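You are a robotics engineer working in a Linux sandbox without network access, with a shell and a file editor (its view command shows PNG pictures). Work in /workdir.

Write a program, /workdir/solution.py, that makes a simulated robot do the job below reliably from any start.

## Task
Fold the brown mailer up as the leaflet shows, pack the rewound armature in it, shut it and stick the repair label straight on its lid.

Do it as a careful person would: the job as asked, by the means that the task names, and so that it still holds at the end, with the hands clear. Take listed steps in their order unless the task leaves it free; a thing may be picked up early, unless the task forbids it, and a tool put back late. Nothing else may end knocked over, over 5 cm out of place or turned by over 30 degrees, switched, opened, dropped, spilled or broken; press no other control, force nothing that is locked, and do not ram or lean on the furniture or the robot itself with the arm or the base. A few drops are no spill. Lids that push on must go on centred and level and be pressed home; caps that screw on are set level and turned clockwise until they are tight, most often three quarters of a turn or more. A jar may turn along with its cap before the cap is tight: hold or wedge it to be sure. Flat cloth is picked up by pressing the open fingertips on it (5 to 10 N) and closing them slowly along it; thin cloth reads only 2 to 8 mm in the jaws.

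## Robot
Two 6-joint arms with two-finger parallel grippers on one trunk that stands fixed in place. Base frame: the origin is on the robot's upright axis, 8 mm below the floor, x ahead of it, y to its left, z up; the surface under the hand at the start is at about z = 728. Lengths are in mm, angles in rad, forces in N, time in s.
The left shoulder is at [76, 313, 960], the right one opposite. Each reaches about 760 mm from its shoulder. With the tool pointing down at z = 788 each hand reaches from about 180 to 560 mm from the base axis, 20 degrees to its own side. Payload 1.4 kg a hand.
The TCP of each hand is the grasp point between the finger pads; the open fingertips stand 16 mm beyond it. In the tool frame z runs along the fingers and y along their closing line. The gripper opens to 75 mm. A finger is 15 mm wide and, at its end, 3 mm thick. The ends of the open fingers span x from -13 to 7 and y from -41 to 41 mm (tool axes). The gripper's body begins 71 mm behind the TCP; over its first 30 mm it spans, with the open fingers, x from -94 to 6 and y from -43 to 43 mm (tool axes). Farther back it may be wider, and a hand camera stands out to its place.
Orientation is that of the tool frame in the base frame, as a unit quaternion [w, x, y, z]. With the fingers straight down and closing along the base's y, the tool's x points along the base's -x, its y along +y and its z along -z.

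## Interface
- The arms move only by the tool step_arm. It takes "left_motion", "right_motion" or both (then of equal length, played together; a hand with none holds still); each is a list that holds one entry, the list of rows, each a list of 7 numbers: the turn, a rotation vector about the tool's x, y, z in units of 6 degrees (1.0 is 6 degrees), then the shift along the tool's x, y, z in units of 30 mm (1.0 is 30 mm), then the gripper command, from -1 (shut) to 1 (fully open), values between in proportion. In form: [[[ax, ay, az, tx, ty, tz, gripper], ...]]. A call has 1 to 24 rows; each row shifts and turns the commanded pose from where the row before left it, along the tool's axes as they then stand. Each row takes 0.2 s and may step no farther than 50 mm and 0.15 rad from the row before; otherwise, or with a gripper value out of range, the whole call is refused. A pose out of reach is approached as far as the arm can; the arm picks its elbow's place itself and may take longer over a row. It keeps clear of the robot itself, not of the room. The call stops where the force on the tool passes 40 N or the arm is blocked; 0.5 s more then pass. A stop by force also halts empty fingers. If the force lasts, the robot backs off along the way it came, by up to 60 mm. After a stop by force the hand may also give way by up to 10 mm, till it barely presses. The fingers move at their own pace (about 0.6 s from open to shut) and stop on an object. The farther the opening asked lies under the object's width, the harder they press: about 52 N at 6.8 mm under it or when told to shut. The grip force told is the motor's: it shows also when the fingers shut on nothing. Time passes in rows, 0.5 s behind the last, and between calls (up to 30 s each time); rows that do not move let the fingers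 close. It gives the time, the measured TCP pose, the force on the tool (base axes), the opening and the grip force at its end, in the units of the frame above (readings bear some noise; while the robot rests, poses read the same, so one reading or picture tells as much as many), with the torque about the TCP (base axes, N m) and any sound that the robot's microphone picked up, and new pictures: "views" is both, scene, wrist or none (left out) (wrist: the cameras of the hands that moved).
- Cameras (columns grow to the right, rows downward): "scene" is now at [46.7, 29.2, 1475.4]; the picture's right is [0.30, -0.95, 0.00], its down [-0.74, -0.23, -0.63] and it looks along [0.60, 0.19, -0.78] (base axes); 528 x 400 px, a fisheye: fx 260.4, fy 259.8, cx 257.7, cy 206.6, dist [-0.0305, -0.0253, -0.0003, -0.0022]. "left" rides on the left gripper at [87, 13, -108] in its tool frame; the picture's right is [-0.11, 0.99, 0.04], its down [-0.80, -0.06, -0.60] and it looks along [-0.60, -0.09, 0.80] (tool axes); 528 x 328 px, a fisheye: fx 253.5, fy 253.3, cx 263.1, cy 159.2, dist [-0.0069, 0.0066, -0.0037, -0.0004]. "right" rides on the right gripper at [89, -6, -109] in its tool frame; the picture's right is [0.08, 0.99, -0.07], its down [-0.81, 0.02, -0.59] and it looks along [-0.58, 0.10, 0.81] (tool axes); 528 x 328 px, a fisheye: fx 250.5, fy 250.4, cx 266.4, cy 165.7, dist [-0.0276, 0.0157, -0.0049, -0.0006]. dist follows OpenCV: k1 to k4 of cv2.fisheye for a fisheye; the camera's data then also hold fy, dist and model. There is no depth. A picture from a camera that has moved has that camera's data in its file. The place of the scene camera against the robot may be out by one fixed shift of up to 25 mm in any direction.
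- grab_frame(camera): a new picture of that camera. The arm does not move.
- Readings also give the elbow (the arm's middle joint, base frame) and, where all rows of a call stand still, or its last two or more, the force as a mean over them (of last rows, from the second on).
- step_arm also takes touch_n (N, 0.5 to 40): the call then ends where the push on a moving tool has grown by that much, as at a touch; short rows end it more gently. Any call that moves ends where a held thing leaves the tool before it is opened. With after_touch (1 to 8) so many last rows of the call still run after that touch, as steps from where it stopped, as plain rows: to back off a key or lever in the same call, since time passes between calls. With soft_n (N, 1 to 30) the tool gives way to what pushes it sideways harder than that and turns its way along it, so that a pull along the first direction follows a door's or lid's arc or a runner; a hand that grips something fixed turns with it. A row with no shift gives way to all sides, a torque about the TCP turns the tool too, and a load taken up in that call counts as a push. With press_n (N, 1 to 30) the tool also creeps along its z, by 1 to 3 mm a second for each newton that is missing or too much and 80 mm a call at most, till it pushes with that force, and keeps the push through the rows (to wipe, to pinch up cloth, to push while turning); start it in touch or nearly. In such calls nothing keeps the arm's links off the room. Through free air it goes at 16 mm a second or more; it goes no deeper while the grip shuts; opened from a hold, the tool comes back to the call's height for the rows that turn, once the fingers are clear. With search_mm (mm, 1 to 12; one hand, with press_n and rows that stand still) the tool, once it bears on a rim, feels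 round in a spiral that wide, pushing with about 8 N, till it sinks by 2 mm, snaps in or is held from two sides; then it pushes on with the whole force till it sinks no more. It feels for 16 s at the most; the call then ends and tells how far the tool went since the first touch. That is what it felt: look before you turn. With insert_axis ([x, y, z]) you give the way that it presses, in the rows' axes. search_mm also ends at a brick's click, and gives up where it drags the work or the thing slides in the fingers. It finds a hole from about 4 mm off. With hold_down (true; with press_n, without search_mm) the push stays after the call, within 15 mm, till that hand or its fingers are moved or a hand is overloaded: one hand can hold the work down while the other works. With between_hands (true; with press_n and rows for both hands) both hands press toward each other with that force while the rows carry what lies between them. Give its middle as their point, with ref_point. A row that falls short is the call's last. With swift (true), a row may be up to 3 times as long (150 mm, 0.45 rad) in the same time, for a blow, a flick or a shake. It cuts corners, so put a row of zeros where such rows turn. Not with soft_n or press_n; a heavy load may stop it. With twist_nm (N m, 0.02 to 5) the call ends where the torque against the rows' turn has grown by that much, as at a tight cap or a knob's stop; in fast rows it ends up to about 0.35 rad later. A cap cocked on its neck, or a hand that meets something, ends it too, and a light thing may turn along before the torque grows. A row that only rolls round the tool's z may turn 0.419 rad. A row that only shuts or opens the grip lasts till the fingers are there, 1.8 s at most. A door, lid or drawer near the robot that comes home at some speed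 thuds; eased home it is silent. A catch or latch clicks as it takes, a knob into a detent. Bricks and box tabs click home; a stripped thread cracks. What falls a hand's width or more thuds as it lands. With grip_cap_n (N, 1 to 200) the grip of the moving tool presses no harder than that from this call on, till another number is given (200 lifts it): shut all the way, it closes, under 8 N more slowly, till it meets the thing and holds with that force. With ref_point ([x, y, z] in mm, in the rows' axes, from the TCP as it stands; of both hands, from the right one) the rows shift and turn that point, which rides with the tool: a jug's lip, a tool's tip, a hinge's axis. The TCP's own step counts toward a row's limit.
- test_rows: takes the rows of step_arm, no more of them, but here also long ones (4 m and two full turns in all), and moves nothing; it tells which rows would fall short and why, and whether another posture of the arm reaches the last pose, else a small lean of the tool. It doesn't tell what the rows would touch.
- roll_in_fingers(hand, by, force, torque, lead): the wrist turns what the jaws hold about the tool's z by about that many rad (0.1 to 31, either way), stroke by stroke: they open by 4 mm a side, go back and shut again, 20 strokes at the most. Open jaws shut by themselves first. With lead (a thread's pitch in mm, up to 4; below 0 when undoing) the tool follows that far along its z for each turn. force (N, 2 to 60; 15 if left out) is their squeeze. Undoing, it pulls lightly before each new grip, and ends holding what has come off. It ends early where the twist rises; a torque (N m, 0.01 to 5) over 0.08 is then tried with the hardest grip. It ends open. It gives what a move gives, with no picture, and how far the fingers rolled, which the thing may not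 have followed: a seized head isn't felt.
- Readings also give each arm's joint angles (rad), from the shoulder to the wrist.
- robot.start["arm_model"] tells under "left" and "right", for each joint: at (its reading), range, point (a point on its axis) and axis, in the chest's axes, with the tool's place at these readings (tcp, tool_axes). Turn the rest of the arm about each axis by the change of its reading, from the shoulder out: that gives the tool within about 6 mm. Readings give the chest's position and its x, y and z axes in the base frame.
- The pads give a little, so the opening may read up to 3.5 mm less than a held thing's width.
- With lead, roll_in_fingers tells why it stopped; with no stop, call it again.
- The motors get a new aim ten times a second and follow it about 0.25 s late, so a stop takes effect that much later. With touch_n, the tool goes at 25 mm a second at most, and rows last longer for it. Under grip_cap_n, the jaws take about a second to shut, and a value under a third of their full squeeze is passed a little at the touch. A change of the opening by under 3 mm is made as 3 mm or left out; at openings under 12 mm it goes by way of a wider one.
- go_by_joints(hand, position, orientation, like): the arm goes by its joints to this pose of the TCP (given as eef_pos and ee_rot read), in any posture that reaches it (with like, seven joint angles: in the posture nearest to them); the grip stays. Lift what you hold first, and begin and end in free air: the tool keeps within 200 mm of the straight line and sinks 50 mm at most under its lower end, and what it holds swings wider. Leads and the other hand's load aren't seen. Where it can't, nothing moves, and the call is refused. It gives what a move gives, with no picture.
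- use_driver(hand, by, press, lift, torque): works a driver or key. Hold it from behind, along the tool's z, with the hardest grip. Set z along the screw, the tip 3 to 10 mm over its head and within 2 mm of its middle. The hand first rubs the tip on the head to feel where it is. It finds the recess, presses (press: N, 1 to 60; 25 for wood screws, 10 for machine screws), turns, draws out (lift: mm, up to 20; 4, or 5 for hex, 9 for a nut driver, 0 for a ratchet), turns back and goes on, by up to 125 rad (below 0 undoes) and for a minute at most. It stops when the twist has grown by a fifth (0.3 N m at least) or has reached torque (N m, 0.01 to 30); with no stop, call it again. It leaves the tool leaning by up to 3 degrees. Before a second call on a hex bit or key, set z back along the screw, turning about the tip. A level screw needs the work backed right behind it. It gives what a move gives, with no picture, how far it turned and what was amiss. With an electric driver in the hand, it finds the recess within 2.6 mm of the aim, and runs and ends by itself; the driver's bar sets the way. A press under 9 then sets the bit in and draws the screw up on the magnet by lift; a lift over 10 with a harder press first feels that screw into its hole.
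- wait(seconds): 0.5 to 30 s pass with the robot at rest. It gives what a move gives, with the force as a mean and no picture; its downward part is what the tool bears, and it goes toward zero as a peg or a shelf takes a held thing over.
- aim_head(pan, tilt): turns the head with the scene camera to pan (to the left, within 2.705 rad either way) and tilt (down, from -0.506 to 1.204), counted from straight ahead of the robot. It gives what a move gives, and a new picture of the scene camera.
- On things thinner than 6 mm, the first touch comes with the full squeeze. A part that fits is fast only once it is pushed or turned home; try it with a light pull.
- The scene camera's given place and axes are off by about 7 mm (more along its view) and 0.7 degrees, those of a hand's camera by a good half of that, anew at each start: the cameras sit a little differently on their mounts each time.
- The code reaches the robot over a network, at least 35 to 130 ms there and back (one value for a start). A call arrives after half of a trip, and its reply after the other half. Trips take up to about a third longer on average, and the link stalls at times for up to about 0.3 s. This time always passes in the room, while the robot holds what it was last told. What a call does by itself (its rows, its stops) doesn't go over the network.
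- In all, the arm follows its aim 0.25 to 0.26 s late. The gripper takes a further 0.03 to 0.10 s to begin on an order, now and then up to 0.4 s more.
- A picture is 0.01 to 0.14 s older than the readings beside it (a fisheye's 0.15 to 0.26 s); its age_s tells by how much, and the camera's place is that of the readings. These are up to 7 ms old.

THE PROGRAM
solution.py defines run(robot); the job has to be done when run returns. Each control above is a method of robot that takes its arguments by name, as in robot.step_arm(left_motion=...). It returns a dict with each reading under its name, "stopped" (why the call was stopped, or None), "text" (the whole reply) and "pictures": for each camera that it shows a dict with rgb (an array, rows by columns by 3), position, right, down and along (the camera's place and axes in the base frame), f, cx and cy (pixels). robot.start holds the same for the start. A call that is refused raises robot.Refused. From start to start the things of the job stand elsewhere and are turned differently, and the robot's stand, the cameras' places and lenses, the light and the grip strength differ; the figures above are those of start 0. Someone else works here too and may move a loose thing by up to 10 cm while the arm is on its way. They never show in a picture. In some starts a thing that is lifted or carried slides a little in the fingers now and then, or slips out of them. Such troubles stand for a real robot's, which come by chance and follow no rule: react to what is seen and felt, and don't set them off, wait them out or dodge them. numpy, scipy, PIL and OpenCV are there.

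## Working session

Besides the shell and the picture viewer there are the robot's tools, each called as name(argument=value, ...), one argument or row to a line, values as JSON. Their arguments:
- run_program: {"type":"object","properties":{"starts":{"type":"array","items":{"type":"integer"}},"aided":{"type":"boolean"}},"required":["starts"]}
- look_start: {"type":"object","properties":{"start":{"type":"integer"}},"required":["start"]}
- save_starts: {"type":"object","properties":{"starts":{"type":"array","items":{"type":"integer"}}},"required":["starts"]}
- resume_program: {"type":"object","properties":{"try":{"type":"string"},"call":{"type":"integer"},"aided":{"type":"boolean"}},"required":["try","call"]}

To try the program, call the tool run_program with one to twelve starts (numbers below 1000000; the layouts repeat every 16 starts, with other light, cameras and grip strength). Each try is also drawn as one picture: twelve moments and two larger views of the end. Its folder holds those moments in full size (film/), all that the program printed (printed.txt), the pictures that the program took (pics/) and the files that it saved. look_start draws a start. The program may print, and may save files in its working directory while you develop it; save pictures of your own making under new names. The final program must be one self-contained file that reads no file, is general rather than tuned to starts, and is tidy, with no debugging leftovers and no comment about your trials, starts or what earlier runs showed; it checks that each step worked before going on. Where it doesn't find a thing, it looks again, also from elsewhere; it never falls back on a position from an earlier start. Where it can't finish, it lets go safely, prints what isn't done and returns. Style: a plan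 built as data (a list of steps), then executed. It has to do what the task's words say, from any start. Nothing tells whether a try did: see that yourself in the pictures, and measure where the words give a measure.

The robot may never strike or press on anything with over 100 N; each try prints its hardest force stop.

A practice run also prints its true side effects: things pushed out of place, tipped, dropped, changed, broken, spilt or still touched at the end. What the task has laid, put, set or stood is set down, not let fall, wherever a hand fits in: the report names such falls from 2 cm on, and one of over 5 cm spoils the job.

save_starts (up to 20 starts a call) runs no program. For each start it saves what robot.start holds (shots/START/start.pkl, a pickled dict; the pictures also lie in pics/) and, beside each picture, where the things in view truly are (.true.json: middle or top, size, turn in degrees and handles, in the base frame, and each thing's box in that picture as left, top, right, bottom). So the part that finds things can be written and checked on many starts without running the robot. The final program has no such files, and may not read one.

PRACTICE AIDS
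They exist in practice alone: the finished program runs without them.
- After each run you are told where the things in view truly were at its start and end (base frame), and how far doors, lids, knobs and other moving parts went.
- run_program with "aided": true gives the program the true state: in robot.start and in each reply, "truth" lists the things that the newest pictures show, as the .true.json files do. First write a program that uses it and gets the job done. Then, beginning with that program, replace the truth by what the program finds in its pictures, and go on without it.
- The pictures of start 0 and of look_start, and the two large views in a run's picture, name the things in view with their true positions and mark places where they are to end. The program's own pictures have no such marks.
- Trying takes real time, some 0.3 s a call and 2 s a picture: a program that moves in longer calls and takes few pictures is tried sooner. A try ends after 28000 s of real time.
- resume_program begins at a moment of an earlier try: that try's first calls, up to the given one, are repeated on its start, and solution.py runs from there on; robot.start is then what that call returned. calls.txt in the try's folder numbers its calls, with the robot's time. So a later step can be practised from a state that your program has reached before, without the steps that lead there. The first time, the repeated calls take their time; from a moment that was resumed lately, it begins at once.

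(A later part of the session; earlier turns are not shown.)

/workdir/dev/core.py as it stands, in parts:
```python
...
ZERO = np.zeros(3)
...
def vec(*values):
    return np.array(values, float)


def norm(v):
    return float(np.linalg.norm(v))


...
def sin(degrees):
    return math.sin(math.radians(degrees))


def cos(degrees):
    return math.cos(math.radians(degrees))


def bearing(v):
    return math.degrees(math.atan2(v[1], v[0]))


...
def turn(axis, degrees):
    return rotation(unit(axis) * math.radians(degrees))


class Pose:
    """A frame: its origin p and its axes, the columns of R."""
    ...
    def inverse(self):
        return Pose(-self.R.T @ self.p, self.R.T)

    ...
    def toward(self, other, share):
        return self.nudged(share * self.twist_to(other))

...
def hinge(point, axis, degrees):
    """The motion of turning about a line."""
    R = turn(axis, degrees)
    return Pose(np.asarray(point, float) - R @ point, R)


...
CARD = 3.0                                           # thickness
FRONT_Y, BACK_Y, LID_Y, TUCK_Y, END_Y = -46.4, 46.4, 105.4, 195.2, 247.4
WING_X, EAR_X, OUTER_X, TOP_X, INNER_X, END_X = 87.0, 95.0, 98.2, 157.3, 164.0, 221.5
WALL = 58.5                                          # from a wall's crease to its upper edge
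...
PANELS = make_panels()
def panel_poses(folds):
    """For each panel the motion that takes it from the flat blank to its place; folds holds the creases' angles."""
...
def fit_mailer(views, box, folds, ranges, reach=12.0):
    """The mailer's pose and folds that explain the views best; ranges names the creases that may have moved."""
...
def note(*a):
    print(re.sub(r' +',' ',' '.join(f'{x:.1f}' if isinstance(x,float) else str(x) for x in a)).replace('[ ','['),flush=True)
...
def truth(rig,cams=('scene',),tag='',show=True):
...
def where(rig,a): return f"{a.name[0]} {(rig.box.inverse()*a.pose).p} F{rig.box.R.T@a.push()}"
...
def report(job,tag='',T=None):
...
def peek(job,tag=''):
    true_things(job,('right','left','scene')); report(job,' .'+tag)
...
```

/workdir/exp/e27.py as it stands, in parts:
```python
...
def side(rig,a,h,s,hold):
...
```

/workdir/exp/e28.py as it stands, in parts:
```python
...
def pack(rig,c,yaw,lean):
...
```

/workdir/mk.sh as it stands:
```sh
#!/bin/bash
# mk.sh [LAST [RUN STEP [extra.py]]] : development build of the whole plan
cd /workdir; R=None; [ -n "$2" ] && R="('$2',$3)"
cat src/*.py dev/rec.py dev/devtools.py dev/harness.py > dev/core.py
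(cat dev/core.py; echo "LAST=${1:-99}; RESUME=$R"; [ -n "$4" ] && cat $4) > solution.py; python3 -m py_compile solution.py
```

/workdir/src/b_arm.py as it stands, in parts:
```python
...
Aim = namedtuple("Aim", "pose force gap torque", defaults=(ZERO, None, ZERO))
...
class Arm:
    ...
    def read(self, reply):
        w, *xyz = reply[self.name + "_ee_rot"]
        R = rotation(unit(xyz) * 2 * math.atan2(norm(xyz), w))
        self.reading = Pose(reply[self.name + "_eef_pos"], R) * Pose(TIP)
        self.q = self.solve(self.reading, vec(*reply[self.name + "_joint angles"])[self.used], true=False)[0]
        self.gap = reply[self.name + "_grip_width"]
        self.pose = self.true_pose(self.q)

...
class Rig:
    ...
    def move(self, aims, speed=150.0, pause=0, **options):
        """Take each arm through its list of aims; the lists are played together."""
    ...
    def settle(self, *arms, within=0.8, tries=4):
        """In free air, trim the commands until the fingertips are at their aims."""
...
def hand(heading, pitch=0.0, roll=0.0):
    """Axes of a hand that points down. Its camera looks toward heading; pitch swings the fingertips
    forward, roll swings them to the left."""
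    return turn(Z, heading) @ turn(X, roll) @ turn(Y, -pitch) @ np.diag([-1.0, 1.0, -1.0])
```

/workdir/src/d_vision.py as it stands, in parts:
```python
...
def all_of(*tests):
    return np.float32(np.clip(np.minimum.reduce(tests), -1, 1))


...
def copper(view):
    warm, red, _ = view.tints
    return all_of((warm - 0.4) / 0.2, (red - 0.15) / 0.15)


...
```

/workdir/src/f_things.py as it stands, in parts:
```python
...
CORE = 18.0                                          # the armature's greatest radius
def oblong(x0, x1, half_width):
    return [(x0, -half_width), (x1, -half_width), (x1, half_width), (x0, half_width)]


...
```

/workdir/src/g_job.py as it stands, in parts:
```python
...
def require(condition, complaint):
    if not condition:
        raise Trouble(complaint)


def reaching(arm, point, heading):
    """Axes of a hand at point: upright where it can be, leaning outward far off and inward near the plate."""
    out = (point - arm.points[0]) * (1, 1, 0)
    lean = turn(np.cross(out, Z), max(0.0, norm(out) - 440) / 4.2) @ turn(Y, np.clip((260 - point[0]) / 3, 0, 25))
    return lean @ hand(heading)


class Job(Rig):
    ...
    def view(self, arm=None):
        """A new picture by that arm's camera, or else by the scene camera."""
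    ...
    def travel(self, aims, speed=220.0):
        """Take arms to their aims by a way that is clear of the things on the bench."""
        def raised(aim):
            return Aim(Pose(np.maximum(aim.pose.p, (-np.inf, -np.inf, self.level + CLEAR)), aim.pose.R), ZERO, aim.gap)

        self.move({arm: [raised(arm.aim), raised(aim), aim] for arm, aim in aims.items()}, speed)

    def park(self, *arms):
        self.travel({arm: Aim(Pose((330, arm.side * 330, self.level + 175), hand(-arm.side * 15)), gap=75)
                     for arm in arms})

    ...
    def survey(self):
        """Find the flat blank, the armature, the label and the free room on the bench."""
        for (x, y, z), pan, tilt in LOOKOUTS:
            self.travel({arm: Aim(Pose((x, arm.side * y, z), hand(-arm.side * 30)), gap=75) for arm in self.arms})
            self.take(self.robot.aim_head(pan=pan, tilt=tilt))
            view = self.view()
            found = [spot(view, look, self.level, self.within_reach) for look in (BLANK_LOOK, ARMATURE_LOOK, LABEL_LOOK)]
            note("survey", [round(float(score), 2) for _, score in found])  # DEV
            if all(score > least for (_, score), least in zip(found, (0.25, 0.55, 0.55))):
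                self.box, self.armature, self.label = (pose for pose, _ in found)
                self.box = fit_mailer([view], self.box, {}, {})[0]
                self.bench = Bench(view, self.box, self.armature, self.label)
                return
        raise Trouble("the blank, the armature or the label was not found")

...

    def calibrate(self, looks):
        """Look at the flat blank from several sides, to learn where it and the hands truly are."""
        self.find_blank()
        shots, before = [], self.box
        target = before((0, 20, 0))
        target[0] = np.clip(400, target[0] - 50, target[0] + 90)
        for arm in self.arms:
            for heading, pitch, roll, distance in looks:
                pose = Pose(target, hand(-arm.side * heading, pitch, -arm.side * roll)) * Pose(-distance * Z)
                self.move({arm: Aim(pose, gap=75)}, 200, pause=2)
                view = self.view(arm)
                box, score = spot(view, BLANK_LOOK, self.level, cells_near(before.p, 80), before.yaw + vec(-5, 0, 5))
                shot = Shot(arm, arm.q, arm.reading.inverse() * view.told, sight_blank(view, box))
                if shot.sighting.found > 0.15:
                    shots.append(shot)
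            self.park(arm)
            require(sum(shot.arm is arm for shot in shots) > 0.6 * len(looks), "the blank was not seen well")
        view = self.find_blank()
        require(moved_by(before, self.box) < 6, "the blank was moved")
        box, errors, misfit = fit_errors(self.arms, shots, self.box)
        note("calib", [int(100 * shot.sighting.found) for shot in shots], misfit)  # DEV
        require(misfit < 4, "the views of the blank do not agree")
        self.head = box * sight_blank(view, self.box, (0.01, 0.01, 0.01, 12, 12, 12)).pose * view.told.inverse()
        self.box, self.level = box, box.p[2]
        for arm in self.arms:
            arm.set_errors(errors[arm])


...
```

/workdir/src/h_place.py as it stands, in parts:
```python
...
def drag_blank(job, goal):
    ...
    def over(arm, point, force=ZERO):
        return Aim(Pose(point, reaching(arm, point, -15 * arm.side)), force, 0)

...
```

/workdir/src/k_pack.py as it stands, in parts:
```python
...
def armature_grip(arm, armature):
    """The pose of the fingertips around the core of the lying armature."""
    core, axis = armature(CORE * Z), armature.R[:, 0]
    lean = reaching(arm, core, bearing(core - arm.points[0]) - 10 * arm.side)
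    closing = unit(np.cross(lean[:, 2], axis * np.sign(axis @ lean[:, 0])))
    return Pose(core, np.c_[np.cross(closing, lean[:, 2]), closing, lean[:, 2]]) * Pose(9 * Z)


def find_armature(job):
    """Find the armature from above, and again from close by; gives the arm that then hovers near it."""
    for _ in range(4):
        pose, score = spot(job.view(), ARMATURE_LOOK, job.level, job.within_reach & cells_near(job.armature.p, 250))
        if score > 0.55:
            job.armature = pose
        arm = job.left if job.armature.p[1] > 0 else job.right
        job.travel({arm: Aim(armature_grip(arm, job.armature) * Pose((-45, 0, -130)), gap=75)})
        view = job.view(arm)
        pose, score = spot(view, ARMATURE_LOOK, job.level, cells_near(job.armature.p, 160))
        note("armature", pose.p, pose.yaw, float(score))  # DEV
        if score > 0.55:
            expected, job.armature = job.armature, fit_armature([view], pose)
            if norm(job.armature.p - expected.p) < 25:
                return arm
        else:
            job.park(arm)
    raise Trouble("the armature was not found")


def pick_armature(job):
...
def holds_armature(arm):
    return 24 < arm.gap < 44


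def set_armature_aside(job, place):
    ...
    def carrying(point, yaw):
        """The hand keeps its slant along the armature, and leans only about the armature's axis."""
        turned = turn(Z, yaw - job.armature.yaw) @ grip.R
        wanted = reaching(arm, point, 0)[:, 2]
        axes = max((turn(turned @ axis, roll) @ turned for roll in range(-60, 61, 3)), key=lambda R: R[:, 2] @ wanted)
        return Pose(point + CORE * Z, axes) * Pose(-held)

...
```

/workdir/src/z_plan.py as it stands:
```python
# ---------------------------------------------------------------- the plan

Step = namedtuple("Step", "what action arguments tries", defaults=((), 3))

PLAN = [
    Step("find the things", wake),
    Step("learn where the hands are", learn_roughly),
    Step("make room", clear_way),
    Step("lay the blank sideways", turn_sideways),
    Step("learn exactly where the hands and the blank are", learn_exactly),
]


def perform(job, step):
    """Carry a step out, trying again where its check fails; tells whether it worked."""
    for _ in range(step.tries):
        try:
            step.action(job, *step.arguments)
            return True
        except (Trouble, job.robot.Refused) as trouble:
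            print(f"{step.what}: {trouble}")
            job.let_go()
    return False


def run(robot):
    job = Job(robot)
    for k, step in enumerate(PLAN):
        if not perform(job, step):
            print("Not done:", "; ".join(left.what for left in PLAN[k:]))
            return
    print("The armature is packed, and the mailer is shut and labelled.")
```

```bash
cd /workdir && python3 - <<'E'
s=open('src/f_things.py').read()
a=s.index('ARMATURE_LOOK'); b=s.index('LABEL_LOOK')
s=s[:a]+'''ARMATURE_LOOK = CORE, [(not_bench, 0.1, [oblong(-40, 38, 13), oblong(38, 58, 7)], []),
                       (not_bench, -0.4, [oblong(-95, 95, 36)],
                        [oblong(-50, 45, 23), oblong(45, 66, 17), oblong(-80, 80, 11)]),
                       (dark_grey, 0.2, [oblong(-24, 20, 10), oblong(43, 56, 5)], []),
                       (copper, -0.1, [oblong(-18, 14, 10)], []),
                       (copper, 0.2, [oblong(-40, -31, 9), oblong(27, 36, 9)], [])]
'''+s[b:]
open('src/f_things.py','w').write(s)
s=open('src/d_vision.py').read()
s=s.replace("all_of((warm - 0.4) / 0.2, (red - 0.15) / 0.15)","all_of((warm - 0.35) / 0.25, (red - 0.1) / 0.2)")
open('src/d_vision.py','w').write(s)
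s=open('src/g_job.py').read()
s=s.replace('''def reaching(arm, point, heading):
    """Axes of a hand at point: upright where it can be, leaning outward far off and inward near the plate."""
    out = (point - arm.points[0]) * (1, 1, 0)
    lean = turn(np.cross(out, Z), max(0.0, norm(out) - 440) / 4.2) @ turn(Y, np.clip((260 - point[0]) / 3, 0, 25))
    return lean @ hand(heading)
''','''def reaching(arm, point, axes):
    """The axes for a hand at point, leant outward if that is far off and inward if it is near the plate."""
    out = (point - 240 * axes[:, 2] - arm.points[0]) * (1, 1, 0)
    return turn(np.cross(out, Z), max(0, norm(out) - 440) / 4.2) @ turn(Y, np.clip((260 - point[0]) / 3, 0, 25)) @ axes
''')
s=s.replace('''    def calibrate(self, looks):''','''    def look(self, arms, ranges, reach=12.0):
        """Learn the mailer's pose, and the angles of the creases in ranges, from the scene and these hands."""
        views = [self.view(arm) for arm in (None, *arms)]
        self.box, self.folds = fit_mailer(views, self.box, self.folds, ranges, reach)
        report(self, " look")  # DEV

    def calibrate(self, looks):''')
open('src/g_job.py','w').write(s)
s=open('src/h_place.py').read()
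s=s.replace("reaching(arm, point, -15 * arm.side)","reaching(arm, point, hand(-15 * arm.side, 0, -20 * arm.side))")
open('src/h_place.py','w').write(s)
s=open('src/k_pack.py').read()
s=s.replace("reaching(arm, core, bearing(core - arm.points[0]) - 10 * arm.side)","reaching(arm, core, hand(bearing(core - arm.points[0]) - 10 * arm.side))").replace("reaching(arm, point, 0)","reaching(arm, point, hand(0))")
s+='''def pack(job):
    inspect(job, {"lid": (-15, 15)})
    job.park(*job.arms)
    arm, grip = pick_armature(job)
    at, width = End(job, 1).at, arm.gap
    axis = grip.R.T @ job.armature.R[:, 0]
    axes = hand(0 if arm is job.left else 180, math.degrees(math.atan(-axis[2] / axis[0])), 10 * arm.side)

    def holding(x, y, z, weight=4.0, gap=None):
        return at(vec(x, y, z) + 9 * axes[:, 2], axes, weight * Z, gap)

    job.move({arm: [Aim(Pose(20 * Z) * grip, 4 * Z), holding(-215 * arm.side, -25, 40)]}, 100)
    require(holds_armature(arm), "the armature slipped out")
    job.move({arm: [holding(-200 * arm.side, -25, 100), holding(0, -22, 100), holding(0, -3, 88)]}, 100)
    job.settle(arm, within=1.2)
    job.move({arm: [holding(0, 0, 24), holding(0, 0, 20, 0)]}, 60)
    job.move({arm: holding(0, 0, 21, 0, width + 8)}, 60)
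    job.move({arm: [holding(0, -5, 60, 0), holding(0, -25, 110, 0), holding(-190 * arm.side, -40, 150, 0)]})
    peek(job); t = job.robot.truth["rewound armature"]; note(job.box.inverse()(t["centre"]), t["yaw"] - job.box.yaw, t["tilt"])  # DEV


'''
open('src/k_pack.py','w').write(s)
s=open('src/z_plan.py').read()
s=s.replace('''learn_exactly),
''','''learn_exactly),
    Step("raise the front wall", raise_front),
    Step("crease the front and back walls", crease_walls),
    Step("turn the mailer to face the robot", turn_to_face),
    Step("fold the left ears in", fold_ears, (LEFT,)),
    Step("fold the right ears in", fold_ears, (RIGHT,)),
    Step("roll the right side wall over its ears", roll_side, (RIGHT,)),
    Step("roll the left side wall over its ears", roll_side, (LEFT,)),
    Step("pack the armature", pack),
    Step("fold the lid's left wing", fold_wing, (LEFT,)),
    Step("fold the lid's right wing", fold_wing, (RIGHT,)),
    Step("fold the tuck flap", fold_tuck),
    Step("shut the lid", shut_lid),
''')
open('src/z_plan.py','w').write(s)
E
cat > src/i_walls.py <<'E'
# ---------------------------------------------------------------- the front and back walls

LEFT, RIGHT = -1, 1
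MIDWAY = 25.0                                        # the x at which the long walls are worked
STANDING = {"front": (55, 110), "back": (55, 110)}


class End:
    """One end of the mailer, with the arm on that side. Work is written for the right end and mirrored for the left."""

    def __init__(self, job, side):
        self.job, self.side = job, side
        self.arm = job.right if side == RIGHT else job.left

    def at(self, point, axes, force=ZERO, gap=None, torque=ZERO):
        """An aim that is given in the mailer's frame."""
        box, mirror = self.job.box, vec(self.side, 1, 1)
        pose = Pose(mirror * point, mirror[:, None] * axes * (1, self.side, 1))
        return Aim(box * pose, box.R @ (mirror * force), gap, box.R @ (self.side * mirror * torque))

    def tips(self, offset=ZERO):
        return self.job.box.inverse()(self.arm.pose(offset)) * (self.side, 1, 1)


def press_down(job, arm, at, x, y, axes, force):
    job.move({arm: [at((x, y, 90), axes, gap=0), at((x, y, 20), axes)]})
    job.move({arm: [at((x, y, 4), axes), at((x, y, 4), axes, -force * Z)]}, 60)


def push_against(job, arm, aims, holder, hold, share, speed):
    """Move arm through aims while the holder takes up a share of their sideways force."""
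    job.move({arm: aims, holder: [hold._replace(force=hold.force - share * aim.force * (1, 1, 0)) for aim in aims]}, speed)


def swung(name, angle):
    return hinge((*PANELS[name].point, CARD / 2), PANELS[name].axis, angle)


def tipped(angle):
    """The floor, tipped up about the back crease."""
    return swung("back", -angle)


def lift_front_edge(job, force, height):
    """One finger presses on the front edge, toward the back crease, and carries it up; it then stays off the bench."""
    (left, right), end, gap = job.arms, End(job, RIGHT), 20.0
    edge = FRONT_Y - WALL

    def finger(point, push=ZERO, lean=10.0):
        axes = hand(0, 0, lean)
        return end.at(point + axes[:, 1] * gap / 2, axes, push, gap)

    job.move({right: [finger(vec(MIDWAY, edge - 8, z)) for z in (40, 12)]})
    job.move({right: [finger(vec(MIDWAY, edge - 8, 0)), finger(vec(MIDWAY, edge - 8, 0), -3 * Z),
                      finger(vec(MIDWAY, edge, 0), 3 * (Y - Z))]}, 50)
    hold = left.aim
    push_against(job, right, [finger(vec(MIDWAY, edge + 2, 0), force * Y - 3 * Z)], left, hold, 0.45, 150)
    met = end.tips(-gap / 2 * Y)[1]
    note("edge", end.tips(-gap / 2 * Y), where(job, left))  # DEV
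    require(abs(met - edge) < 14, "the finger missed the front edge")
    arc = [finger(tipped(angle)((MIDWAY, met, 0)), tipped(angle).R @ (force * Y + 2 * Z), 10 + max(0, angle - 30) / 4)
           for angle in np.linspace(0, height, 10)]
    push_against(job, right, arc, left, hold, 0.45, 80)
    peek(job, "lifted")  # DEV
    job.move({right: [finger(tipped(share * height)((MIDWAY, met - off, 0)))
                      for share, off in ((0.8, 0), (0.6, 6), (0.5, 30))], left: hold}, 100)
    peek(job, "free")  # DEV


def holding_front(job, floor, wall, force=ZERO, torque=0.0, gap=0.0, x=MIDWAY):
    """The right hand's aim on the front wall, at that angle to the tipped floor; force acts at the crease."""
    frame = tipped(floor) * swung("front", wall)
    tips = frame((x, FRONT_Y - WALL + 35, CARD / 2))
    lever = frame((x, FRONT_Y, CARD / 2)) - tips
    return End(job, RIGHT).at(tips, frame.R @ hand(0, 0, 90), force, gap, np.cross(lever, force) - torque * X)


def raise_front(job):
    """Get a finger under the front wall, grip it, and break the back and front creases."""
    (left, right), at, slant = job.arms, End(job, RIGHT).at, hand(0, 0, -45)
    job.travel({right: at((MIDWAY, -130, 110), hand(0), gap=75), left: at((MIDWAY, 70, 120), slant, gap=0)})
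    press_down(job, left, at, MIDWAY, 70, slant, 16)
    job.look([right], {})
    lift_front_edge(job, 11, 36)

    def scoop(floor, depth, gap, force=ZERO, z=0.0):
        axes = hand(0, 0, 55)
        point = tipped(floor)((MIDWAY, FRONT_Y - WALL + depth, z)) + axes[:, 1] * gap / 2
        return at(point, axes, tipped(floor).R @ force, gap)

    job.move({right: [scoop(0, -25, 50, z=40), scoop(0, -15, 50, z=10)]})
    job.move({right: [scoop(0, -12, 50, -1.5 * Z, 2.5), scoop(0, 8, 50, (0, 1.5, -1.5), 2.5)]}, 60)
    job.move({right: [scoop(8, 15, 45, (0, 2, 1.5)), scoop(20, 25, 30, (0, 1.5, 2)), scoop(35, 35, 14, (0, 0.5, 1))]}, 60)
    job.move({right: holding_front(job, 35, 0)}, pause=1, grip_cap_n=25)
    peek(job, f"gripped {right.gap}")  # DEV
    require(holds_card(right), "the front wall was missed")
    job.move({right: [holding_front(job, floor, 0, tipped(floor).R @ Z * lift)
                      for floor, lift in ((50, 1), (65, 1.4), (50, 0.5), (40, 0))]}, 100)
    job.move({left: [at((MIDWAY, y, z), slant) for y, z in ((70, 4), (90, 130), (270, 150))]})
    job.move({right: [holding_front(job, 40 - wall, wall, -down * Z, torque)
                      for wall, down, torque in ((10, 3, 200), (20, 5, 300), (30, 5, 200), (40, 5, 100))]}, 80)
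    job.move({right: [holding_front(job, 0, wall, -7 * Z, 2 * wall) for wall in (60, 75, 90, 100)]}, 100)
    peek(job, "bent")  # DEV
    job.move({right: [holding_front(job, 0, wall, -4 * Z, 4 * (wall - 48)) for wall in (80, 60, 48)]}, 100)
    job.move({right: holding_front(job, 0, 48, gap=25)}, 100, grip_cap_n=200)
    job.move({right: Aim(right.aim.pose * Pose(-50 * Z))})


def holds_card(arm):
    return 0.8 < arm.gap < 7


def inspect_sideways(job, ranges, reach=12.0):
    at = End(job, RIGHT).at
    job.move({job.right: at((-20, -190, 130), hand(20, 0, 25), gap=75),
              job.left: at((20, 250, 190), hand(-35, 5, -25), gap=75)}, 200)
    job.look(job.arms, ranges, reach)


def crease_walls(job):
    """Fold both long walls far beyond upright and hold them there, so that they spring back to about upright."""
    (left, right), at = job.arms, End(job, RIGHT).at
    inspect_sideways(job, {"front": (15, 75), "back": (5, 50)})
    steep, from_front, from_behind = hand(0, 0, -35), hand(0, 0, 58), hand(0, 0, -50)

    def on_front(angle, radius, moment):
        frame = swung("front", angle)
        return at(frame((MIDWAY, FRONT_Y - radius, -2.5)), from_front, frame.R @ Z * moment / radius, 0)

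    def on_back(angle, radius, moment):
        frame = swung("back", angle)
        return at(frame((MIDWAY, BACK_Y + radius, -2.5)), from_behind, frame.R @ Z * moment / radius, 0)

    job.move({left: at((MIDWAY, 120, 160), steep), right: at((MIDWAY, -135, 60), from_front, gap=0)})
    press_down(job, left, at, MIDWAY, 25, steep, 15)
    front = job.folds["front"]
    job.move({right: [on_front(front - 22, 78, 0), on_front(front - 13, 48, 0)]})
    push_against(job, right, [on_front(*stage) for stage in (
        (50, 48, 0), (70, 48, 80), (90, 48, 170), (105, 48, 210), (120, 45, 240), (135, 42, 270), (143, 40, 350),
        (148, 38, 420))], left, left.aim, 0.4, 80)
    job.move({right: right.aim._replace(force=job.box.R @ vec(0, 3.5, -11))})
    under = 0.4 * (END_Y - BACK_Y) * sin(job.folds["back"])
    job.move({left: [at((MIDWAY, 25, 4), steep), at((MIDWAY, 70, 90), steep),
                     *(at((MIDWAY, y, z), from_behind) for y, z in ((265, 140), (265, under), (215, under)))]})
    peek(job, "under")  # DEV
    push_against(job, left, [on_back(*stage) for stage in (
        (22, 180, 0), (40, 175, 80), (55, 150, 110), (65, 90, 130), (75, 50, 150), (90, 50, 180), (105, 50, 210),
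        (120, 50, 240), (130, 48, 250), (137, 46, 270))], right, right.aim, 0.6, 100)

    def bearing_down(angle, down, forward):
        return on_back(angle, 44, 0)._replace(force=job.box.R @ vec(0, -forward, -down))

    job.move({left: bearing_down(136, 6, 2.5)})
    peek(job, "both")  # DEV
    job.move({right: [on_front(*stage) for stage in ((135, 38, 150), (110, 30, 50), (90, 25, 0), (40, 25, 0),
                                                     (15, 90, 0))]}, 80)
    job.move({left: [bearing_down(142, 9, 3), bearing_down(147, 12, 3.4), bearing_down(150, 14, 3.5)]}, 40)
    job.robot.wait(seconds=12)
    peek(job, "down")  # DEV
    job.move({left: [on_back(*stage) for stage in ((135, 44, 150), (110, 48, 50), (90, 50, 0), (55, 60, 0))]}, 80)
    job.move({left: at((MIDWAY, 170, 60), from_behind)})
    job.folds.update(front=85, back=85)
    inspect_sideways(job, STANDING, 24)


def turn_to_face(job):
    """Take the mailer by its front wall and slide it round."""
    right, at = job.right, End(job, RIGHT).at
    job.park(job.left)
    grip = holding_front(job, 0, job.folds["front"], gap=30, x=75)
    job.move({right: [at((75, -90, 100), hand(0, 0, 20)), grip._replace(pose=grip.pose * Pose(-55 * Z))]})
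    job.settle(right, within=1.5)
    job.move({right: grip}, 80)
    job.move({right: grip._replace(gap=0)}, grip_cap_n=25)
    require(holds_card(right), "the front wall was missed")
    held = job.box.inverse() * grip.pose
    job.move({right: [Aim(job.box.toward(job.facing, share) * held, -Z) for share in np.linspace(0, 1, 6)]}, 100)
    job.box = job.facing
    job.move({right: Aim(right.aim.pose, gap=30)}, 100, grip_cap_n=200)
    job.move({right: [Aim(right.aim.pose * Pose(-60 * Z)), at((150, -60, 130), hand(70))]})


E
cat > src/j_sides.py <<'E'
# ---------------------------------------------------------------- the ears and side walls

def ends(job, side):
    return End(job, side), End(job, -side)


def waiting(end):
    """Beside the mailer, clear of it and with a view of it."""
    return end.at((215, -60, 150), hand(150, 35), gap=75)


def inspect(job, ranges, reach=12.0):
    job.move({end.arm: waiting(end) for end in ends(job, RIGHT)}, 200)
    job.look(job.arms, ranges, reach)


ON_FLOOR = hand(180, 35, -10)


def hold_floor(job, end):
    job.move({end.arm: end.at((100, -15, 100), ON_FLOOR, gap=0)})
    press_down(job, end.arm, end.at, 15, 0, ON_FLOOR, 16)


def leave_floor(job, end):
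    job.move({end.arm: [end.at((15, 0, 4), ON_FLOOR), end.at((20, -8, 95), ON_FLOOR), waiting(end)._replace(gap=0)]})


def push_ear(job, end, wall):
    """The shut fingertips sweep an ear round, low down so that its wall stays up."""
    back, height = (1 if wall == "back" else -1), 14.0
    axes = hand(90, 20 + 5 * back, 48)
    crease = vec(EAR_X, back * (BACK_Y + height * cos(job.folds[wall])), height)

    def behind(angle, moment):
        swing = turn(Z, -back * angle)
        return end.at(crease + swing @ vec(31, 7 * back, 0), axes, swing @ Y * -back * moment / 31, 0)

    way = [(175, 0, 70), (170, 68, 25), (127, 68, height)] if back > 0 else [(165, -50, 80), (165, -68, 22),
                                                                              (127, -66, height)]
    job.move({end.arm: [end.at(point, axes, gap=0) for point in way]})
    job.move({end.arm: [behind(*stage) for stage in ((-5, 0), (10, 50), (25, 60), (45, 30), (70, 40), (95, 55),
                                                     (120, 68), (135, 75), (150, 85))]}, 70)
    job.robot.wait(seconds=7)
    peek(job, "ear")  # DEV
    job.move({end.arm: [*(behind(*stage) for stage in ((130, 40), (110, 20), (90, 0), (70, 0))),
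                        end.at((135, 0, 25), axes), end.at((160, -10, 90), axes)]}, 100)


def straighten_front(job, end):
    """Pushing on its ears leaves the front wall leaning out; a nudge sets it up again."""
    def outside(angle, x=65.0, z=42.0, force=0.0):
        frame = swung("front", angle - 90)
        return end.at(frame((x, FRONT_Y - 6, z)), frame.R @ hand(180, 40), force * Y, 0)

    job.move({end.arm: [outside(80, 120, 92), outside(58, z=67), outside(58)]})
    job.move({end.arm: outside(95, force=2.5)}, 80)
    job.move({end.arm: [outside(75), outside(80, 120, 92), waiting(end)]})


def fold_ears(job, side):
    near, far = ends(job, side)
    ears = {("front ear", side): (-15, 120), ("back ear", side): (-15, 120)}
    inspect(job, {**STANDING, **ears})
    hold_floor(job, far)
    for wall in ("front", "back"):
        push_ear(job, near, wall)
    straighten_front(job, near)
    leave_floor(job, far)
    job.folds.update(dict.fromkeys(ears, 90))
    inspect(job, {**STANDING, **ears})


def holding_back(end, angle=91.0, force=ZERO, gap=0.0, off=0.0, tilt=Pose()):
    """A hand's aim on the foot of the lid, with the back wall at that angle."""
    pose = tilt * swung("back", angle - 90) * Pose((68, BACK_Y, 80), hand(180, 52)) * Pose(-off * Z)
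    return end.at(pose.p, pose.R, force, gap)


def grip_back(job, end):
    angle = job.folds["back"]
    job.move({end.arm: [holding_back(end, angle, gap=55, off=off) for off in (125, 100)]})
    job.settle(end.arm, within=1.5)
    job.move({end.arm: holding_back(end, angle, gap=55)}, 100)
    job.move({end.arm: holding_back(end, angle)}, 400, grip_cap_n=40)
    require(holds_card(end.arm), "the lid was missed")
    job.move({end.arm: [holding_back(end, (angle + 91) / 2, -3 * Z), holding_back(end, force=vec(0, -1, -10))]}, 80)


def release_back(job, end):
    job.move({end.arm: holding_back(end, 88)})
    job.move({end.arm: holding_back(end, 86, gap=45)}, grip_cap_n=200)
    job.move({end.arm: holding_back(end, 86, gap=45, off=115)})


def rolling(end, outer, curl, radius, roll, gap, force, inward=0.0):
    """The inner finger's aim on the inner wall, radius from its crease, with the outer wall at that angle and the
    rest curled by that much. Without a gap, the other finger stays just outside the outer wall."""
    frame = panel_poses({("outer", RIGHT): outer, ("top", RIGHT): curl / 2, ("inner", RIGHT): curl / 2})["inner", RIGHT]
    point = frame((INNER_X + radius, 0, np.interp(curl, (0, 90), (-3, 0))))
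    axes = hand(90, np.interp(outer, (30, 80), (5, 32)), roll)
    gap = (100.5 - point[0]) / cos(roll) if gap is None else gap
    push = frame.R @ Z * force * (Z if curl > 100 else 1) - inward * X
    return end.at(point - axes[:, 1] * gap / 2, axes, push, gap)


ROLL = [(35, 10, 47, 33, 0, 0.5), (50, 8, 45, 35, 0, 0.6), (65, 8, 42, 38, 20, 0.7), (78, 8, 36, 41, 50, 0.8),
        (90, 10, 30, 41, 60, 1.5), (90, 30, 30, 41, 60, 4), (90, 50, 33, 41, None, 2.5), (90, 65, 38, 41, None, 1.5),
        (90, 90, 40, 30, None, 1.5), (90, 112, 42, 22, None, 2), (90, 135, 45, 15, None, 2), (90, 158, 48, 4, None, 2)]


def latch_side(job, near, far):
    """Squeeze the rolled wall, draw its inner half down until the tab drops into its slot, and press it home."""
    arm, holder, astride, on_top = near.arm, far.arm, hand(90, 32, -2), hand(90, 25)

    def around(x, z, gap, force=ZERO):
        return near.at((x, 0, z), astride, force, gap)

    job.move({arm: around(95, 22, 0)}, 100, pause=2, grip_cap_n=20)
    job.move({arm: [around(96, 20, 0, 5 * X), around(98, 20, 16, 5 * X)],
              holder: holding_back(far, force=vec(4, -1, -12))}, 100, grip_cap_n=200)
    peek(job, "open")  # DEV
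    job.move({arm: around(98, 10, 16, vec(5, 0, -6))}, 30)
    peek(job, "drawn")  # DEV
    job.move({arm: [around(96, 12, 16), around(95, 14, 26), around(95, 75, 30)],
              holder: holding_back(far, force=vec(0, -1, -8))}, 100)
    job.move({arm: [near.at((92, -8, 78), on_top, gap=30), near.at((92, -8, 75), on_top, gap=0)]})
    job.settle(arm, within=1.5)
    job.move({arm: [near.at((92, -8, 63), on_top, -14 * Z), near.at((92, -8, 66), on_top)]}, 50)
    job.move({arm: Aim(arm.aim.pose * Pose(-40 * Z))})


def roll_side(job, side):
    near, far = ends(job, side)
    arm, holder, scooping = near.arm, far.arm, hand(90, 5, 30)
    grip_back(job, far)
    tilt = Pose(5 * Z) * hinge((OUTER_X, 0, 0), Y, 3) * hinge((0, BACK_Y, 0), X, -8)
    job.move({holder: holding_back(far, tilt=tilt), arm: near.at((240, -5, 90), scooping, gap=0)})
    peek(job, "tilt")  # DEV
    job.move({arm: [near.at(point, scooping) for point in ((240, -5, 20), (238, -5, 3), (215, -5, 3))]}, 80)
    job.move({arm: [rolling(near, outer, curl, 50, 33, 0, 1, 1.5) for outer, curl in ((8, 8), (15, 14), (25, 16))],
              holder: [holding_back(far, force=-6 * Z), holding_back(far, force=vec(-1, -1, -12))]}, 70)
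    peek(job, "scooped")  # DEV
    push_against(job, arm, [rolling(near, *stage) for stage in ROLL],
                 holder, holding_back(far, force=vec(0, -1, -12)), 0.7, 70)
    peek(job, "rolled")  # DEV
    job.robot.wait(seconds=6)
    job.heard = ""
    latch_side(job, near, far)
    note("click" in job.heard)  # DEV
    release_back(job, far)
    job.folds.update({(part, side): 90 for part in ("outer", "top", "inner", "front ear", "back ear")})
    inspect(job, {**STANDING, ("outer", side): (20, 95)})
    require(job.folds["outer", side] > 80, "the side wall did not lock")


E
cat > src/l_lid.py <<'E'
# ---------------------------------------------------------------- the lid

RIM = LID_Y - BACK_Y + CARD / 2                      # the height of the lid's crease
LID = TUCK_Y - LID_Y


def lid_frame(lid, tuck=0.0):
    """From the upright lid to the lid at that angle; with tuck, the same for the tuck flap."""
    return hinge((0, BACK_Y, RIM), X, lid) * hinge((0, BACK_Y, RIM + LID), X, tuck)


def holding_tuck(end, lid=0.0, tuck=0.0, moment=0.0, down=0.0, lid_moment=0.0, gap=0.0, off=0.0):
    """A hand's aim on the tuck flap, with the moments that it puts on the flap's crease and on the lid's."""
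    pose = lid_frame(lid, tuck) * Pose((25, BACK_Y, RIM + LID + 16), hand(180, 60)) * Pose(-off * Z)
    force = lid_frame(lid).R @ vec(0, (moment - lid_moment) / LID, -down)
    lever = lid_frame(lid)((20, BACK_Y, RIM + LID)) - pose.p
    return end.at(pose.p, pose.R, force, gap, moment * X + np.cross(lever, force))


def grip_tuck(job, end):
    job.move({end.arm: [holding_tuck(end, gap=40, off=off) for off in (120, 70)]})
    job.settle(end.arm, within=1.5)
    job.move({end.arm: holding_tuck(end, gap=40)}, 100)
    job.move({end.arm: holding_tuck(end)}, 400, grip_cap_n=30)
    require(holds_card(end.arm), "the tuck flap was missed")


def fold_wing(job, side):
    """One finger sweeps a wing round, and the jaws squeeze it onto the lid; it springs back to about square."""
    near, far = ends(job, side)
    arm, holder = near.arm, far.arm
    inspect(job, {})
    grip_tuck(job, far)
    hold = holder.aim

    def behind(angle, moment=0.0, radius=36.0, off=2.0, rise=0.0, gap=None):
        swing = turn(Z, -angle)
        point = vec(WING_X, BACK_Y, 108 + rise) + swing @ vec(radius, off, 0)
        gap = max(0.0, BACK_Y + 3 - point[1]) if gap is None else gap
        return near.at(point + vec(5, gap / 2, 0), hand(180, 48), swing @ Y * -moment / radius, gap)

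    def countering(aim):
        torque = np.cross(aim.pose.p - hold.pose.p, aim.force) * Z
        return hold._replace(force=-0.7 * aim.force - 4 * Z, torque=-0.7 * torque)

    job.move({arm: [behind(-10, radius=120, rise=50), behind(-15, radius=60), behind(-15)]})
    sweep = [behind(0, off=5), behind(15, 120, off=5), behind(30, 80, off=4), behind(60, 70), behind(90, 80),
             behind(120, 100), behind(150, 140)]
    job.move({arm: sweep, holder: [countering(aim) for aim in sweep]}, 80)
    job.move({arm: behind(175, radius=34, gap=6)._replace(gap=0), holder: hold}, grip_cap_n=15)
    job.move({arm: [*(behind(angle) for angle in (150, 120, 90, 70)), behind(40, radius=90, rise=40)]}, grip_cap_n=200)
    job.move({holder: holding_tuck(far, gap=40)}, grip_cap_n=200)
    job.move({holder: holding_tuck(far, gap=40, off=120)})
    job.folds["wing", side] = 95


def fold_tuck(job):
    """Crease the tuck flap, and by it the lid."""
    end = End(job, LEFT)
    inspect(job, {("wing", LEFT): (60, 120), ("wing", RIGHT): (60, 120)})
    job.park(job.right)
    grip_tuck(job, end)
    job.move({end.arm: [holding_tuck(end, *stage) for stage in (
        (0, 0, 0, 4), (0, 15, 280, 4), (0, 30, 230, 4), (-3, 60, 200, 4), (-8, 88, 230, 4, -60))]}, 120)
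    peek(job, "tuck")  # DEV
    job.robot.wait(seconds=5)
    job.move({end.arm: [holding_tuck(end, *stage) for stage in (
        (0, 65, 80, 7), (20, 52, 0, 8, 300), (38, 42, 0, 6, 200))]}, 100)
    peek(job, "lid")  # DEV
    job.robot.wait(seconds=3)
    job.move({end.arm: [holding_tuck(end, 18, 48, down=2), holding_tuck(end, 16, 48, gap=30)]}, grip_cap_n=200)
    job.move({end.arm: [holding_tuck(end, 16, 48, gap=30, off=90), end.at((150, -30, 200), hand(180, 30))]})
    job.folds.update(lid=14, tuck=44)


CLOSING = hand(180, 25)


def wedging(end, lid, tuck, lean, moment=0.0, lid_moment=0.0, off=1.5, radius=38.0):
    """The open jaws sit over the tuck flap's crease, one finger on the flap and one on the lid."""
    flap, normal, closing = lid_frame(lid, tuck), lid_frame(lid).R @ Y, turn(X, lean) @ Y
    finger = flap((0, BACK_Y + off, RIM + LID + radius))
    span = (lid_frame(lid)((0, BACK_Y + off, RIM)) - finger) @ normal / (closing @ normal)
    gap = float(np.clip(span, 30, 70)) if lid + tuck > 90 + lean else 60.0
    along = (lid_moment - moment / radius * (radius + LID * cos(tuck))) / (LID * sin(tuck))
    force = flap.R @ vec(0, -moment / radius, along) * (Z if lid > 25 else 1)
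    axes = turn(X, lean) @ CLOSING
    return end.at(finger + closing * gap / 2 - 2 * axes[:, 2], axes, force, gap)


def shut_lid(job):
    end = End(job, LEFT)
    arm = end.arm
    inspect(job, {"lid": (-5, 45), "tuck": (15, 90)})
    job.park(job.right)
    job.move({arm: [end.at((150, -30, 200), CLOSING), end.at((60, 0, 210), CLOSING, gap=60),
                    wedging(end, job.folds["lid"], job.folds["tuck"], -10, off=15)]})
    job.settle(arm, within=1.5)
    for stages in ([(job.folds["lid"], job.folds["tuck"], -12), (18, 65, -12, 90, 60), (18, 85, -12, 180, 40)],
                   [(16, 105, -14, 230, 20), (15, 122, -14, 260, 0)],
                   [(35, 120, 6, 200, 130), (50, 118, 20, 170, 200)],
                   [(62, 117, 28, 170, 250), (72, 117, 33, 170, 300)]):
        job.move({arm: [wedging(end, *stage) for stage in stages]}, 60)
        peek(job, "wedge")  # DEV
    job.move({arm: [end.at(lid_frame(lid)((0, BACK_Y + 4, RIM + LID - 32)) - 28 * Y, CLOSING, -down * Z, 56)
                    for lid, down in ((74, 4), (80, 5), (90, 8))]}, 60)
    job.robot.wait(seconds=8)
    job.move({arm: [end.at((5, -35, 100), CLOSING, gap=gap) for gap in (56, 0)]}, 100)
    job.move({arm: [end.at((5, -35, 70), CLOSING), end.at((5, -35, 63), CLOSING, -10 * Z)]}, 60, pause=3)
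    job.move({arm: [end.at((5, -35, z), CLOSING) for z in (66, 130)]}, 100)
    job.folds.update(lid=90, tuck=90)
    inspect(job, {"lid": (40, 95)})
    require(job.folds["lid"] > 85, "the lid did not stay shut")


E
./mk.sh; cat > dev/once.py <<'E'
PLAN=[s._replace(tries=1) if k>4 else s for k,s in enumerate(PLAN)]
E
./mk.sh 99 "" "" dev/once.py
```

```text
(no output)
```

run_program(
  starts=[16,21],
  aided=true,
)

```text
start 16: the program ran to its end; ended at 360 s after 227 calls; force stops 0; side effects: none; picture: runs/078_start16/film.png
truly, at the start (base frame, mm): brown mailer middle [391.0, 82.0, 729.0], turned 83.0 degrees; rewound armature middle [510.0, 301.0, 746.0], turned -170.0 degrees; brown mailer inside top [387.0, 83.0, 731.0], turned 83.0 degrees; repair label middle [393.0, -305.0, 803.0], turned -73.0 degrees; brown mailer left back ear middle [302.0, -22.0, 729.0], turned to 0.0 degrees (shut 90.0, open 0.0); brown mailer left lid wing middle [228.0, -6.0, 729.0], turned to 0.0 degrees (shut 90.0, open 0.0); brown mailer left wall top middle [370.0, -77.0, 729.0], turned to -0.0 degrees (shut 90.0, open 0.0); brown mailer left inner wall middle [366.0, -109.0, 729.0], turned to -0.0 degrees (shut 90.0, open 0.0); brown mailer left outer wall middle [374.0, -44.0, 729.0], turned to -0.0 degrees (shut 90.0, open 0.0); brown mailer back wall middle [315.0, 92.0, 729.0], turned to -0.0 degrees (shut 90.0, open 0.0); brown mailer lid middle [241.0, 102.0, 729.0], turned to -0.0 degrees (shut 90.0, open 0.0); brown mailer left front ear middle [450.0, -41.0, 729.0], turned to -0.0 degrees (shut 90.0, open 0.0); brown mailer tuck flap middle [171.0, 111.0, 729.0], turned to -0.0 degrees (shut 90.0, open 0.0); label feeder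 middle [441.0, -290.0, 765.0], turned -73.0 degrees; brown mailer front wall middle [466.0, 73.0, 729.0], turned to -0.0 degrees (shut 90.0, open 0.0); brown mailer right lid wing middle [256.0, 209.0, 729.0], turned to 0.0 degrees (shut 90.0, open 0.0)
truly, at the end (base frame, mm): brown mailer middle [322.0, -1.0, 729.0], turned -21.0 degrees; rewound armature middle [376.0, 522.0, 746.0], turned -135.0 degrees; brown mailer inside top [324.0, 3.0, 731.0], turned -21.0 degrees; repair label middle [393.0, -305.0, 803.0], turned -73.0 degrees; label feeder middle [441.0, -290.0, 765.0], turned -73.0 degrees; brown mailer tuck flap middle [374.0, 136.0, 872.0], turned to -5.2 degrees (shut 90.0, open 0.0); brown mailer left lid wing middle [258.0, 135.0, 815.0], turned to 0.1 degrees (shut 90.0, open 0.0); brown mailer lid middle [359.0, 97.0, 815.0], turned to -0.4 degrees (shut 90.0, open 0.0); brown mailer right front ear middle [405.0, -106.0, 746.0], turned to -1.4 degrees (shut 90.0, open 0.0); brown mailer left back ear middle [237.0, 98.0, 752.0], turned to 0.3 degrees (shut 90.0, open 0.0); brown mailer right lid wing middle [460.0, 58.0, 815.0], turned to 0.9 degrees (shut 90.0, open 0.0); brown mailer back wall middle [345.0, 58.0, 754.0], turned to 55.8 degrees (shut 90.0, open 0.0); brown mailer front wall middle [297.0, -66.0, 747.0], turned to 37.3 degrees (shut 90.0, open 0.0); brown mailer right outer wall middle [442.0, -46.0, 729.0], turned to 0.0 degrees (shut 90.0, open 0.0); brown mailer left outer wall middle [202.0, 44.0, 729.0], turned to 0.1 degrees (shut 90.0, open 0.0); brown mailer right inner wall middle [502.0, -69.0, 729.0], turned to 0.0 degrees (shut 90.0, open 0.0)
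truly, parts that move: brown mailer left back ear turns from 90 (shut) to 0 (open) degrees: 0 at the start, 0 to 0.3 on the way, 0.3 at the end; brown mailer left lid wing turns from 90 (shut) to 0 (open) degrees: 0 at the start, 0 to 0.1 on the way, 0.1 at the end; brown mailer left wall top turns from 90 (shut) to 0 (open) degrees: -0 at the start, -1.5 to -0 on the way, -1.3 at the end; brown mailer left inner wall turns from 90 (shut) to 0 (open) degrees: -0 at the start, -1.5 to -0 on the way, -1.3 at the end; brown mailer left outer wall turns from 90 (shut) to 0 (open) degrees: -0 at the start, -0 to 2.4 on the way, 0.1 at the end; brown mailer back wall turns from 90 (shut) to 0 (open) degrees: -0 at the start, -0 to 125.2 on the way, 55.8 at the end; brown mailer lid turns from 90 (shut) to 0 (open) degrees: -0 at the start, -0.4 to 1.9 on the way, -0.4 at the end; brown mailer left front ear turns from 90 (shut) to 0 (open) degrees: -0 at the start, -0 to 0.1 on the way, 0.1 at the end

start 21: the program ran to its end; ended at 303 s after 198 calls; force stops 0; side effects: none; picture: runs/078_start21/film.png
truly, at the start (base frame, mm): brown mailer middle [292.0, -140.0, 723.0], turned 114.0 degrees; rewound armature middle [335.0, 195.0, 740.0], turned 60.0 degrees; brown mailer inside top [289.0, -142.0, 725.0], turned 114.0 degrees; repair label middle [468.0, -492.0, 797.0], turned -56.0 degrees; brown mailer right outer wall middle [241.0, -23.0, 723.0], turned to -0.0 degrees (shut 90.0, open 0.0); brown mailer right wall top middle [228.0, 7.0, 723.0], turned to -0.0 degrees (shut 90.0, open 0.0); brown mailer right front ear middle [314.0, -5.0, 723.0], turned to -0.0 degrees (shut 90.0, open 0.0); brown mailer right inner wall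 middle [215.0, 36.0, 723.0], turned to 0.0 degrees (shut 90.0, open 0.0); brown mailer right back ear middle [178.0, -65.0, 723.0], turned to 0.0 degrees (shut 90.0, open 0.0); brown mailer front wall middle [362.0, -110.0, 723.0], turned to -0.0 degrees (shut 90.0, open 0.0); brown mailer back wall middle [223.0, -171.0, 723.0], turned to -0.0 degrees (shut 90.0, open 0.0); brown mailer lid middle [154.0, -201.0, 723.0], turned to -0.0 degrees (shut 90.0, open 0.0); brown mailer left front ear middle [407.0, -216.0, 723.0], turned to -0.0 degrees (shut 90.0, open 0.0); brown mailer left lid wing middle [198.0, -300.0, 723.0], turned to 0.0 degrees (shut 90.0, open 0.0); brown mailer left outer wall middle [344.0, -258.0, 723.0], turned to -0.0 degrees (shut 90.0, open 0.0); brown mailer left back ear middle [270.0, -276.0, 723.0], turned to 0.0 degrees (shut 90.0, open 0.0)
truly, at the end (base frame, mm): brown mailer middle [321.0, -115.0, 723.0], turned -17.0 degrees; rewound armature middle [364.0, 353.0, 740.0], turned 0.0 degrees; brown mailer inside top [323.0, -111.0, 725.0], turned -17.0 degrees; repair label middle [468.0, -492.0, 797.0], turned -56.0 degrees; brown mailer right front ear middle [411.0, -215.0, 740.0], turned to -1.5 degrees (shut 90.0, open 0.0); brown mailer front wall middle [301.0, -182.0, 741.0], turned to 37.4 degrees (shut 90.0, open 0.0); label feeder middle [510.0, -464.0, 759.0], turned -56.0 degrees; brown mailer left front ear middle [191.0, -147.0, 740.0], turned to 0.1 degrees (shut 90.0, open 0.0); brown mailer right outer wall middle [444.0, -153.0, 723.0], turned to -0.0 degrees (shut 90.0, open 0.0); brown mailer right inner wall middle [506.0, -172.0, 723.0], turned to 0.0 degrees (shut 90.0, open 0.0); brown mailer right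 back ear middle [448.0, -93.0, 749.0], turned to 0.2 degrees (shut 90.0, open 0.0); brown mailer right lid wing middle [452.0, -60.0, 817.0], turned to 0.1 degrees (shut 90.0, open 0.0); brown mailer back wall middle [339.0, -59.0, 750.0], turned to 64.4 degrees (shut 90.0, open 0.0); brown mailer tuck flap middle [357.0, 2.0, 881.0], turned to -1.1 degrees (shut 90.0, open 0.0); brown mailer lid middle [348.0, -28.0, 817.0], turned to -0.2 degrees (shut 90.0, open 0.0); brown mailer left lid wing middle [245.0, 4.0, 817.0], turned to 0.1 degrees (shut 90.0, open 0.0)
truly, parts that move: brown mailer right outer wall turns from 90 (shut) to 0 (open) degrees: -0 at the start, -0 to 3.1 on the way, -0 at the end; brown mailer right wall top turns from 90 (shut) to 0 (open) degrees: -0 at the start, -0 to 0.1 on the way, 0.1 at the end; brown mailer right front ear turns from 90 (shut) to 0 (open) degrees: -0 at the start, -1.7 to 0.1 on the way, -1.5 at the end; brown mailer right inner wall turns from 90 (shut) to 0 (open) degrees: 0 at the start, 0 to 0 on the way, 0 at the end; brown mailer right back ear turns from 90 (shut) to 0 (open) degrees: 0 at the start, 0 to 0.2 on the way, 0.2 at the end; brown mailer front wall turns from 90 (shut) to 0 (open) degrees: -0 at the start, -0 to 98.7 on the way, 37.4 at the end; brown mailer back wall turns from 90 (shut) to 0 (open) degrees: -0 at the start, -0 to 130.4 on the way, 64.4 at the end; brown mailer lid turns from 90 (shut) to 0 (open) degrees: -0 at the start, -0.2 to 1.6 on the way, -0.2 at the end
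```

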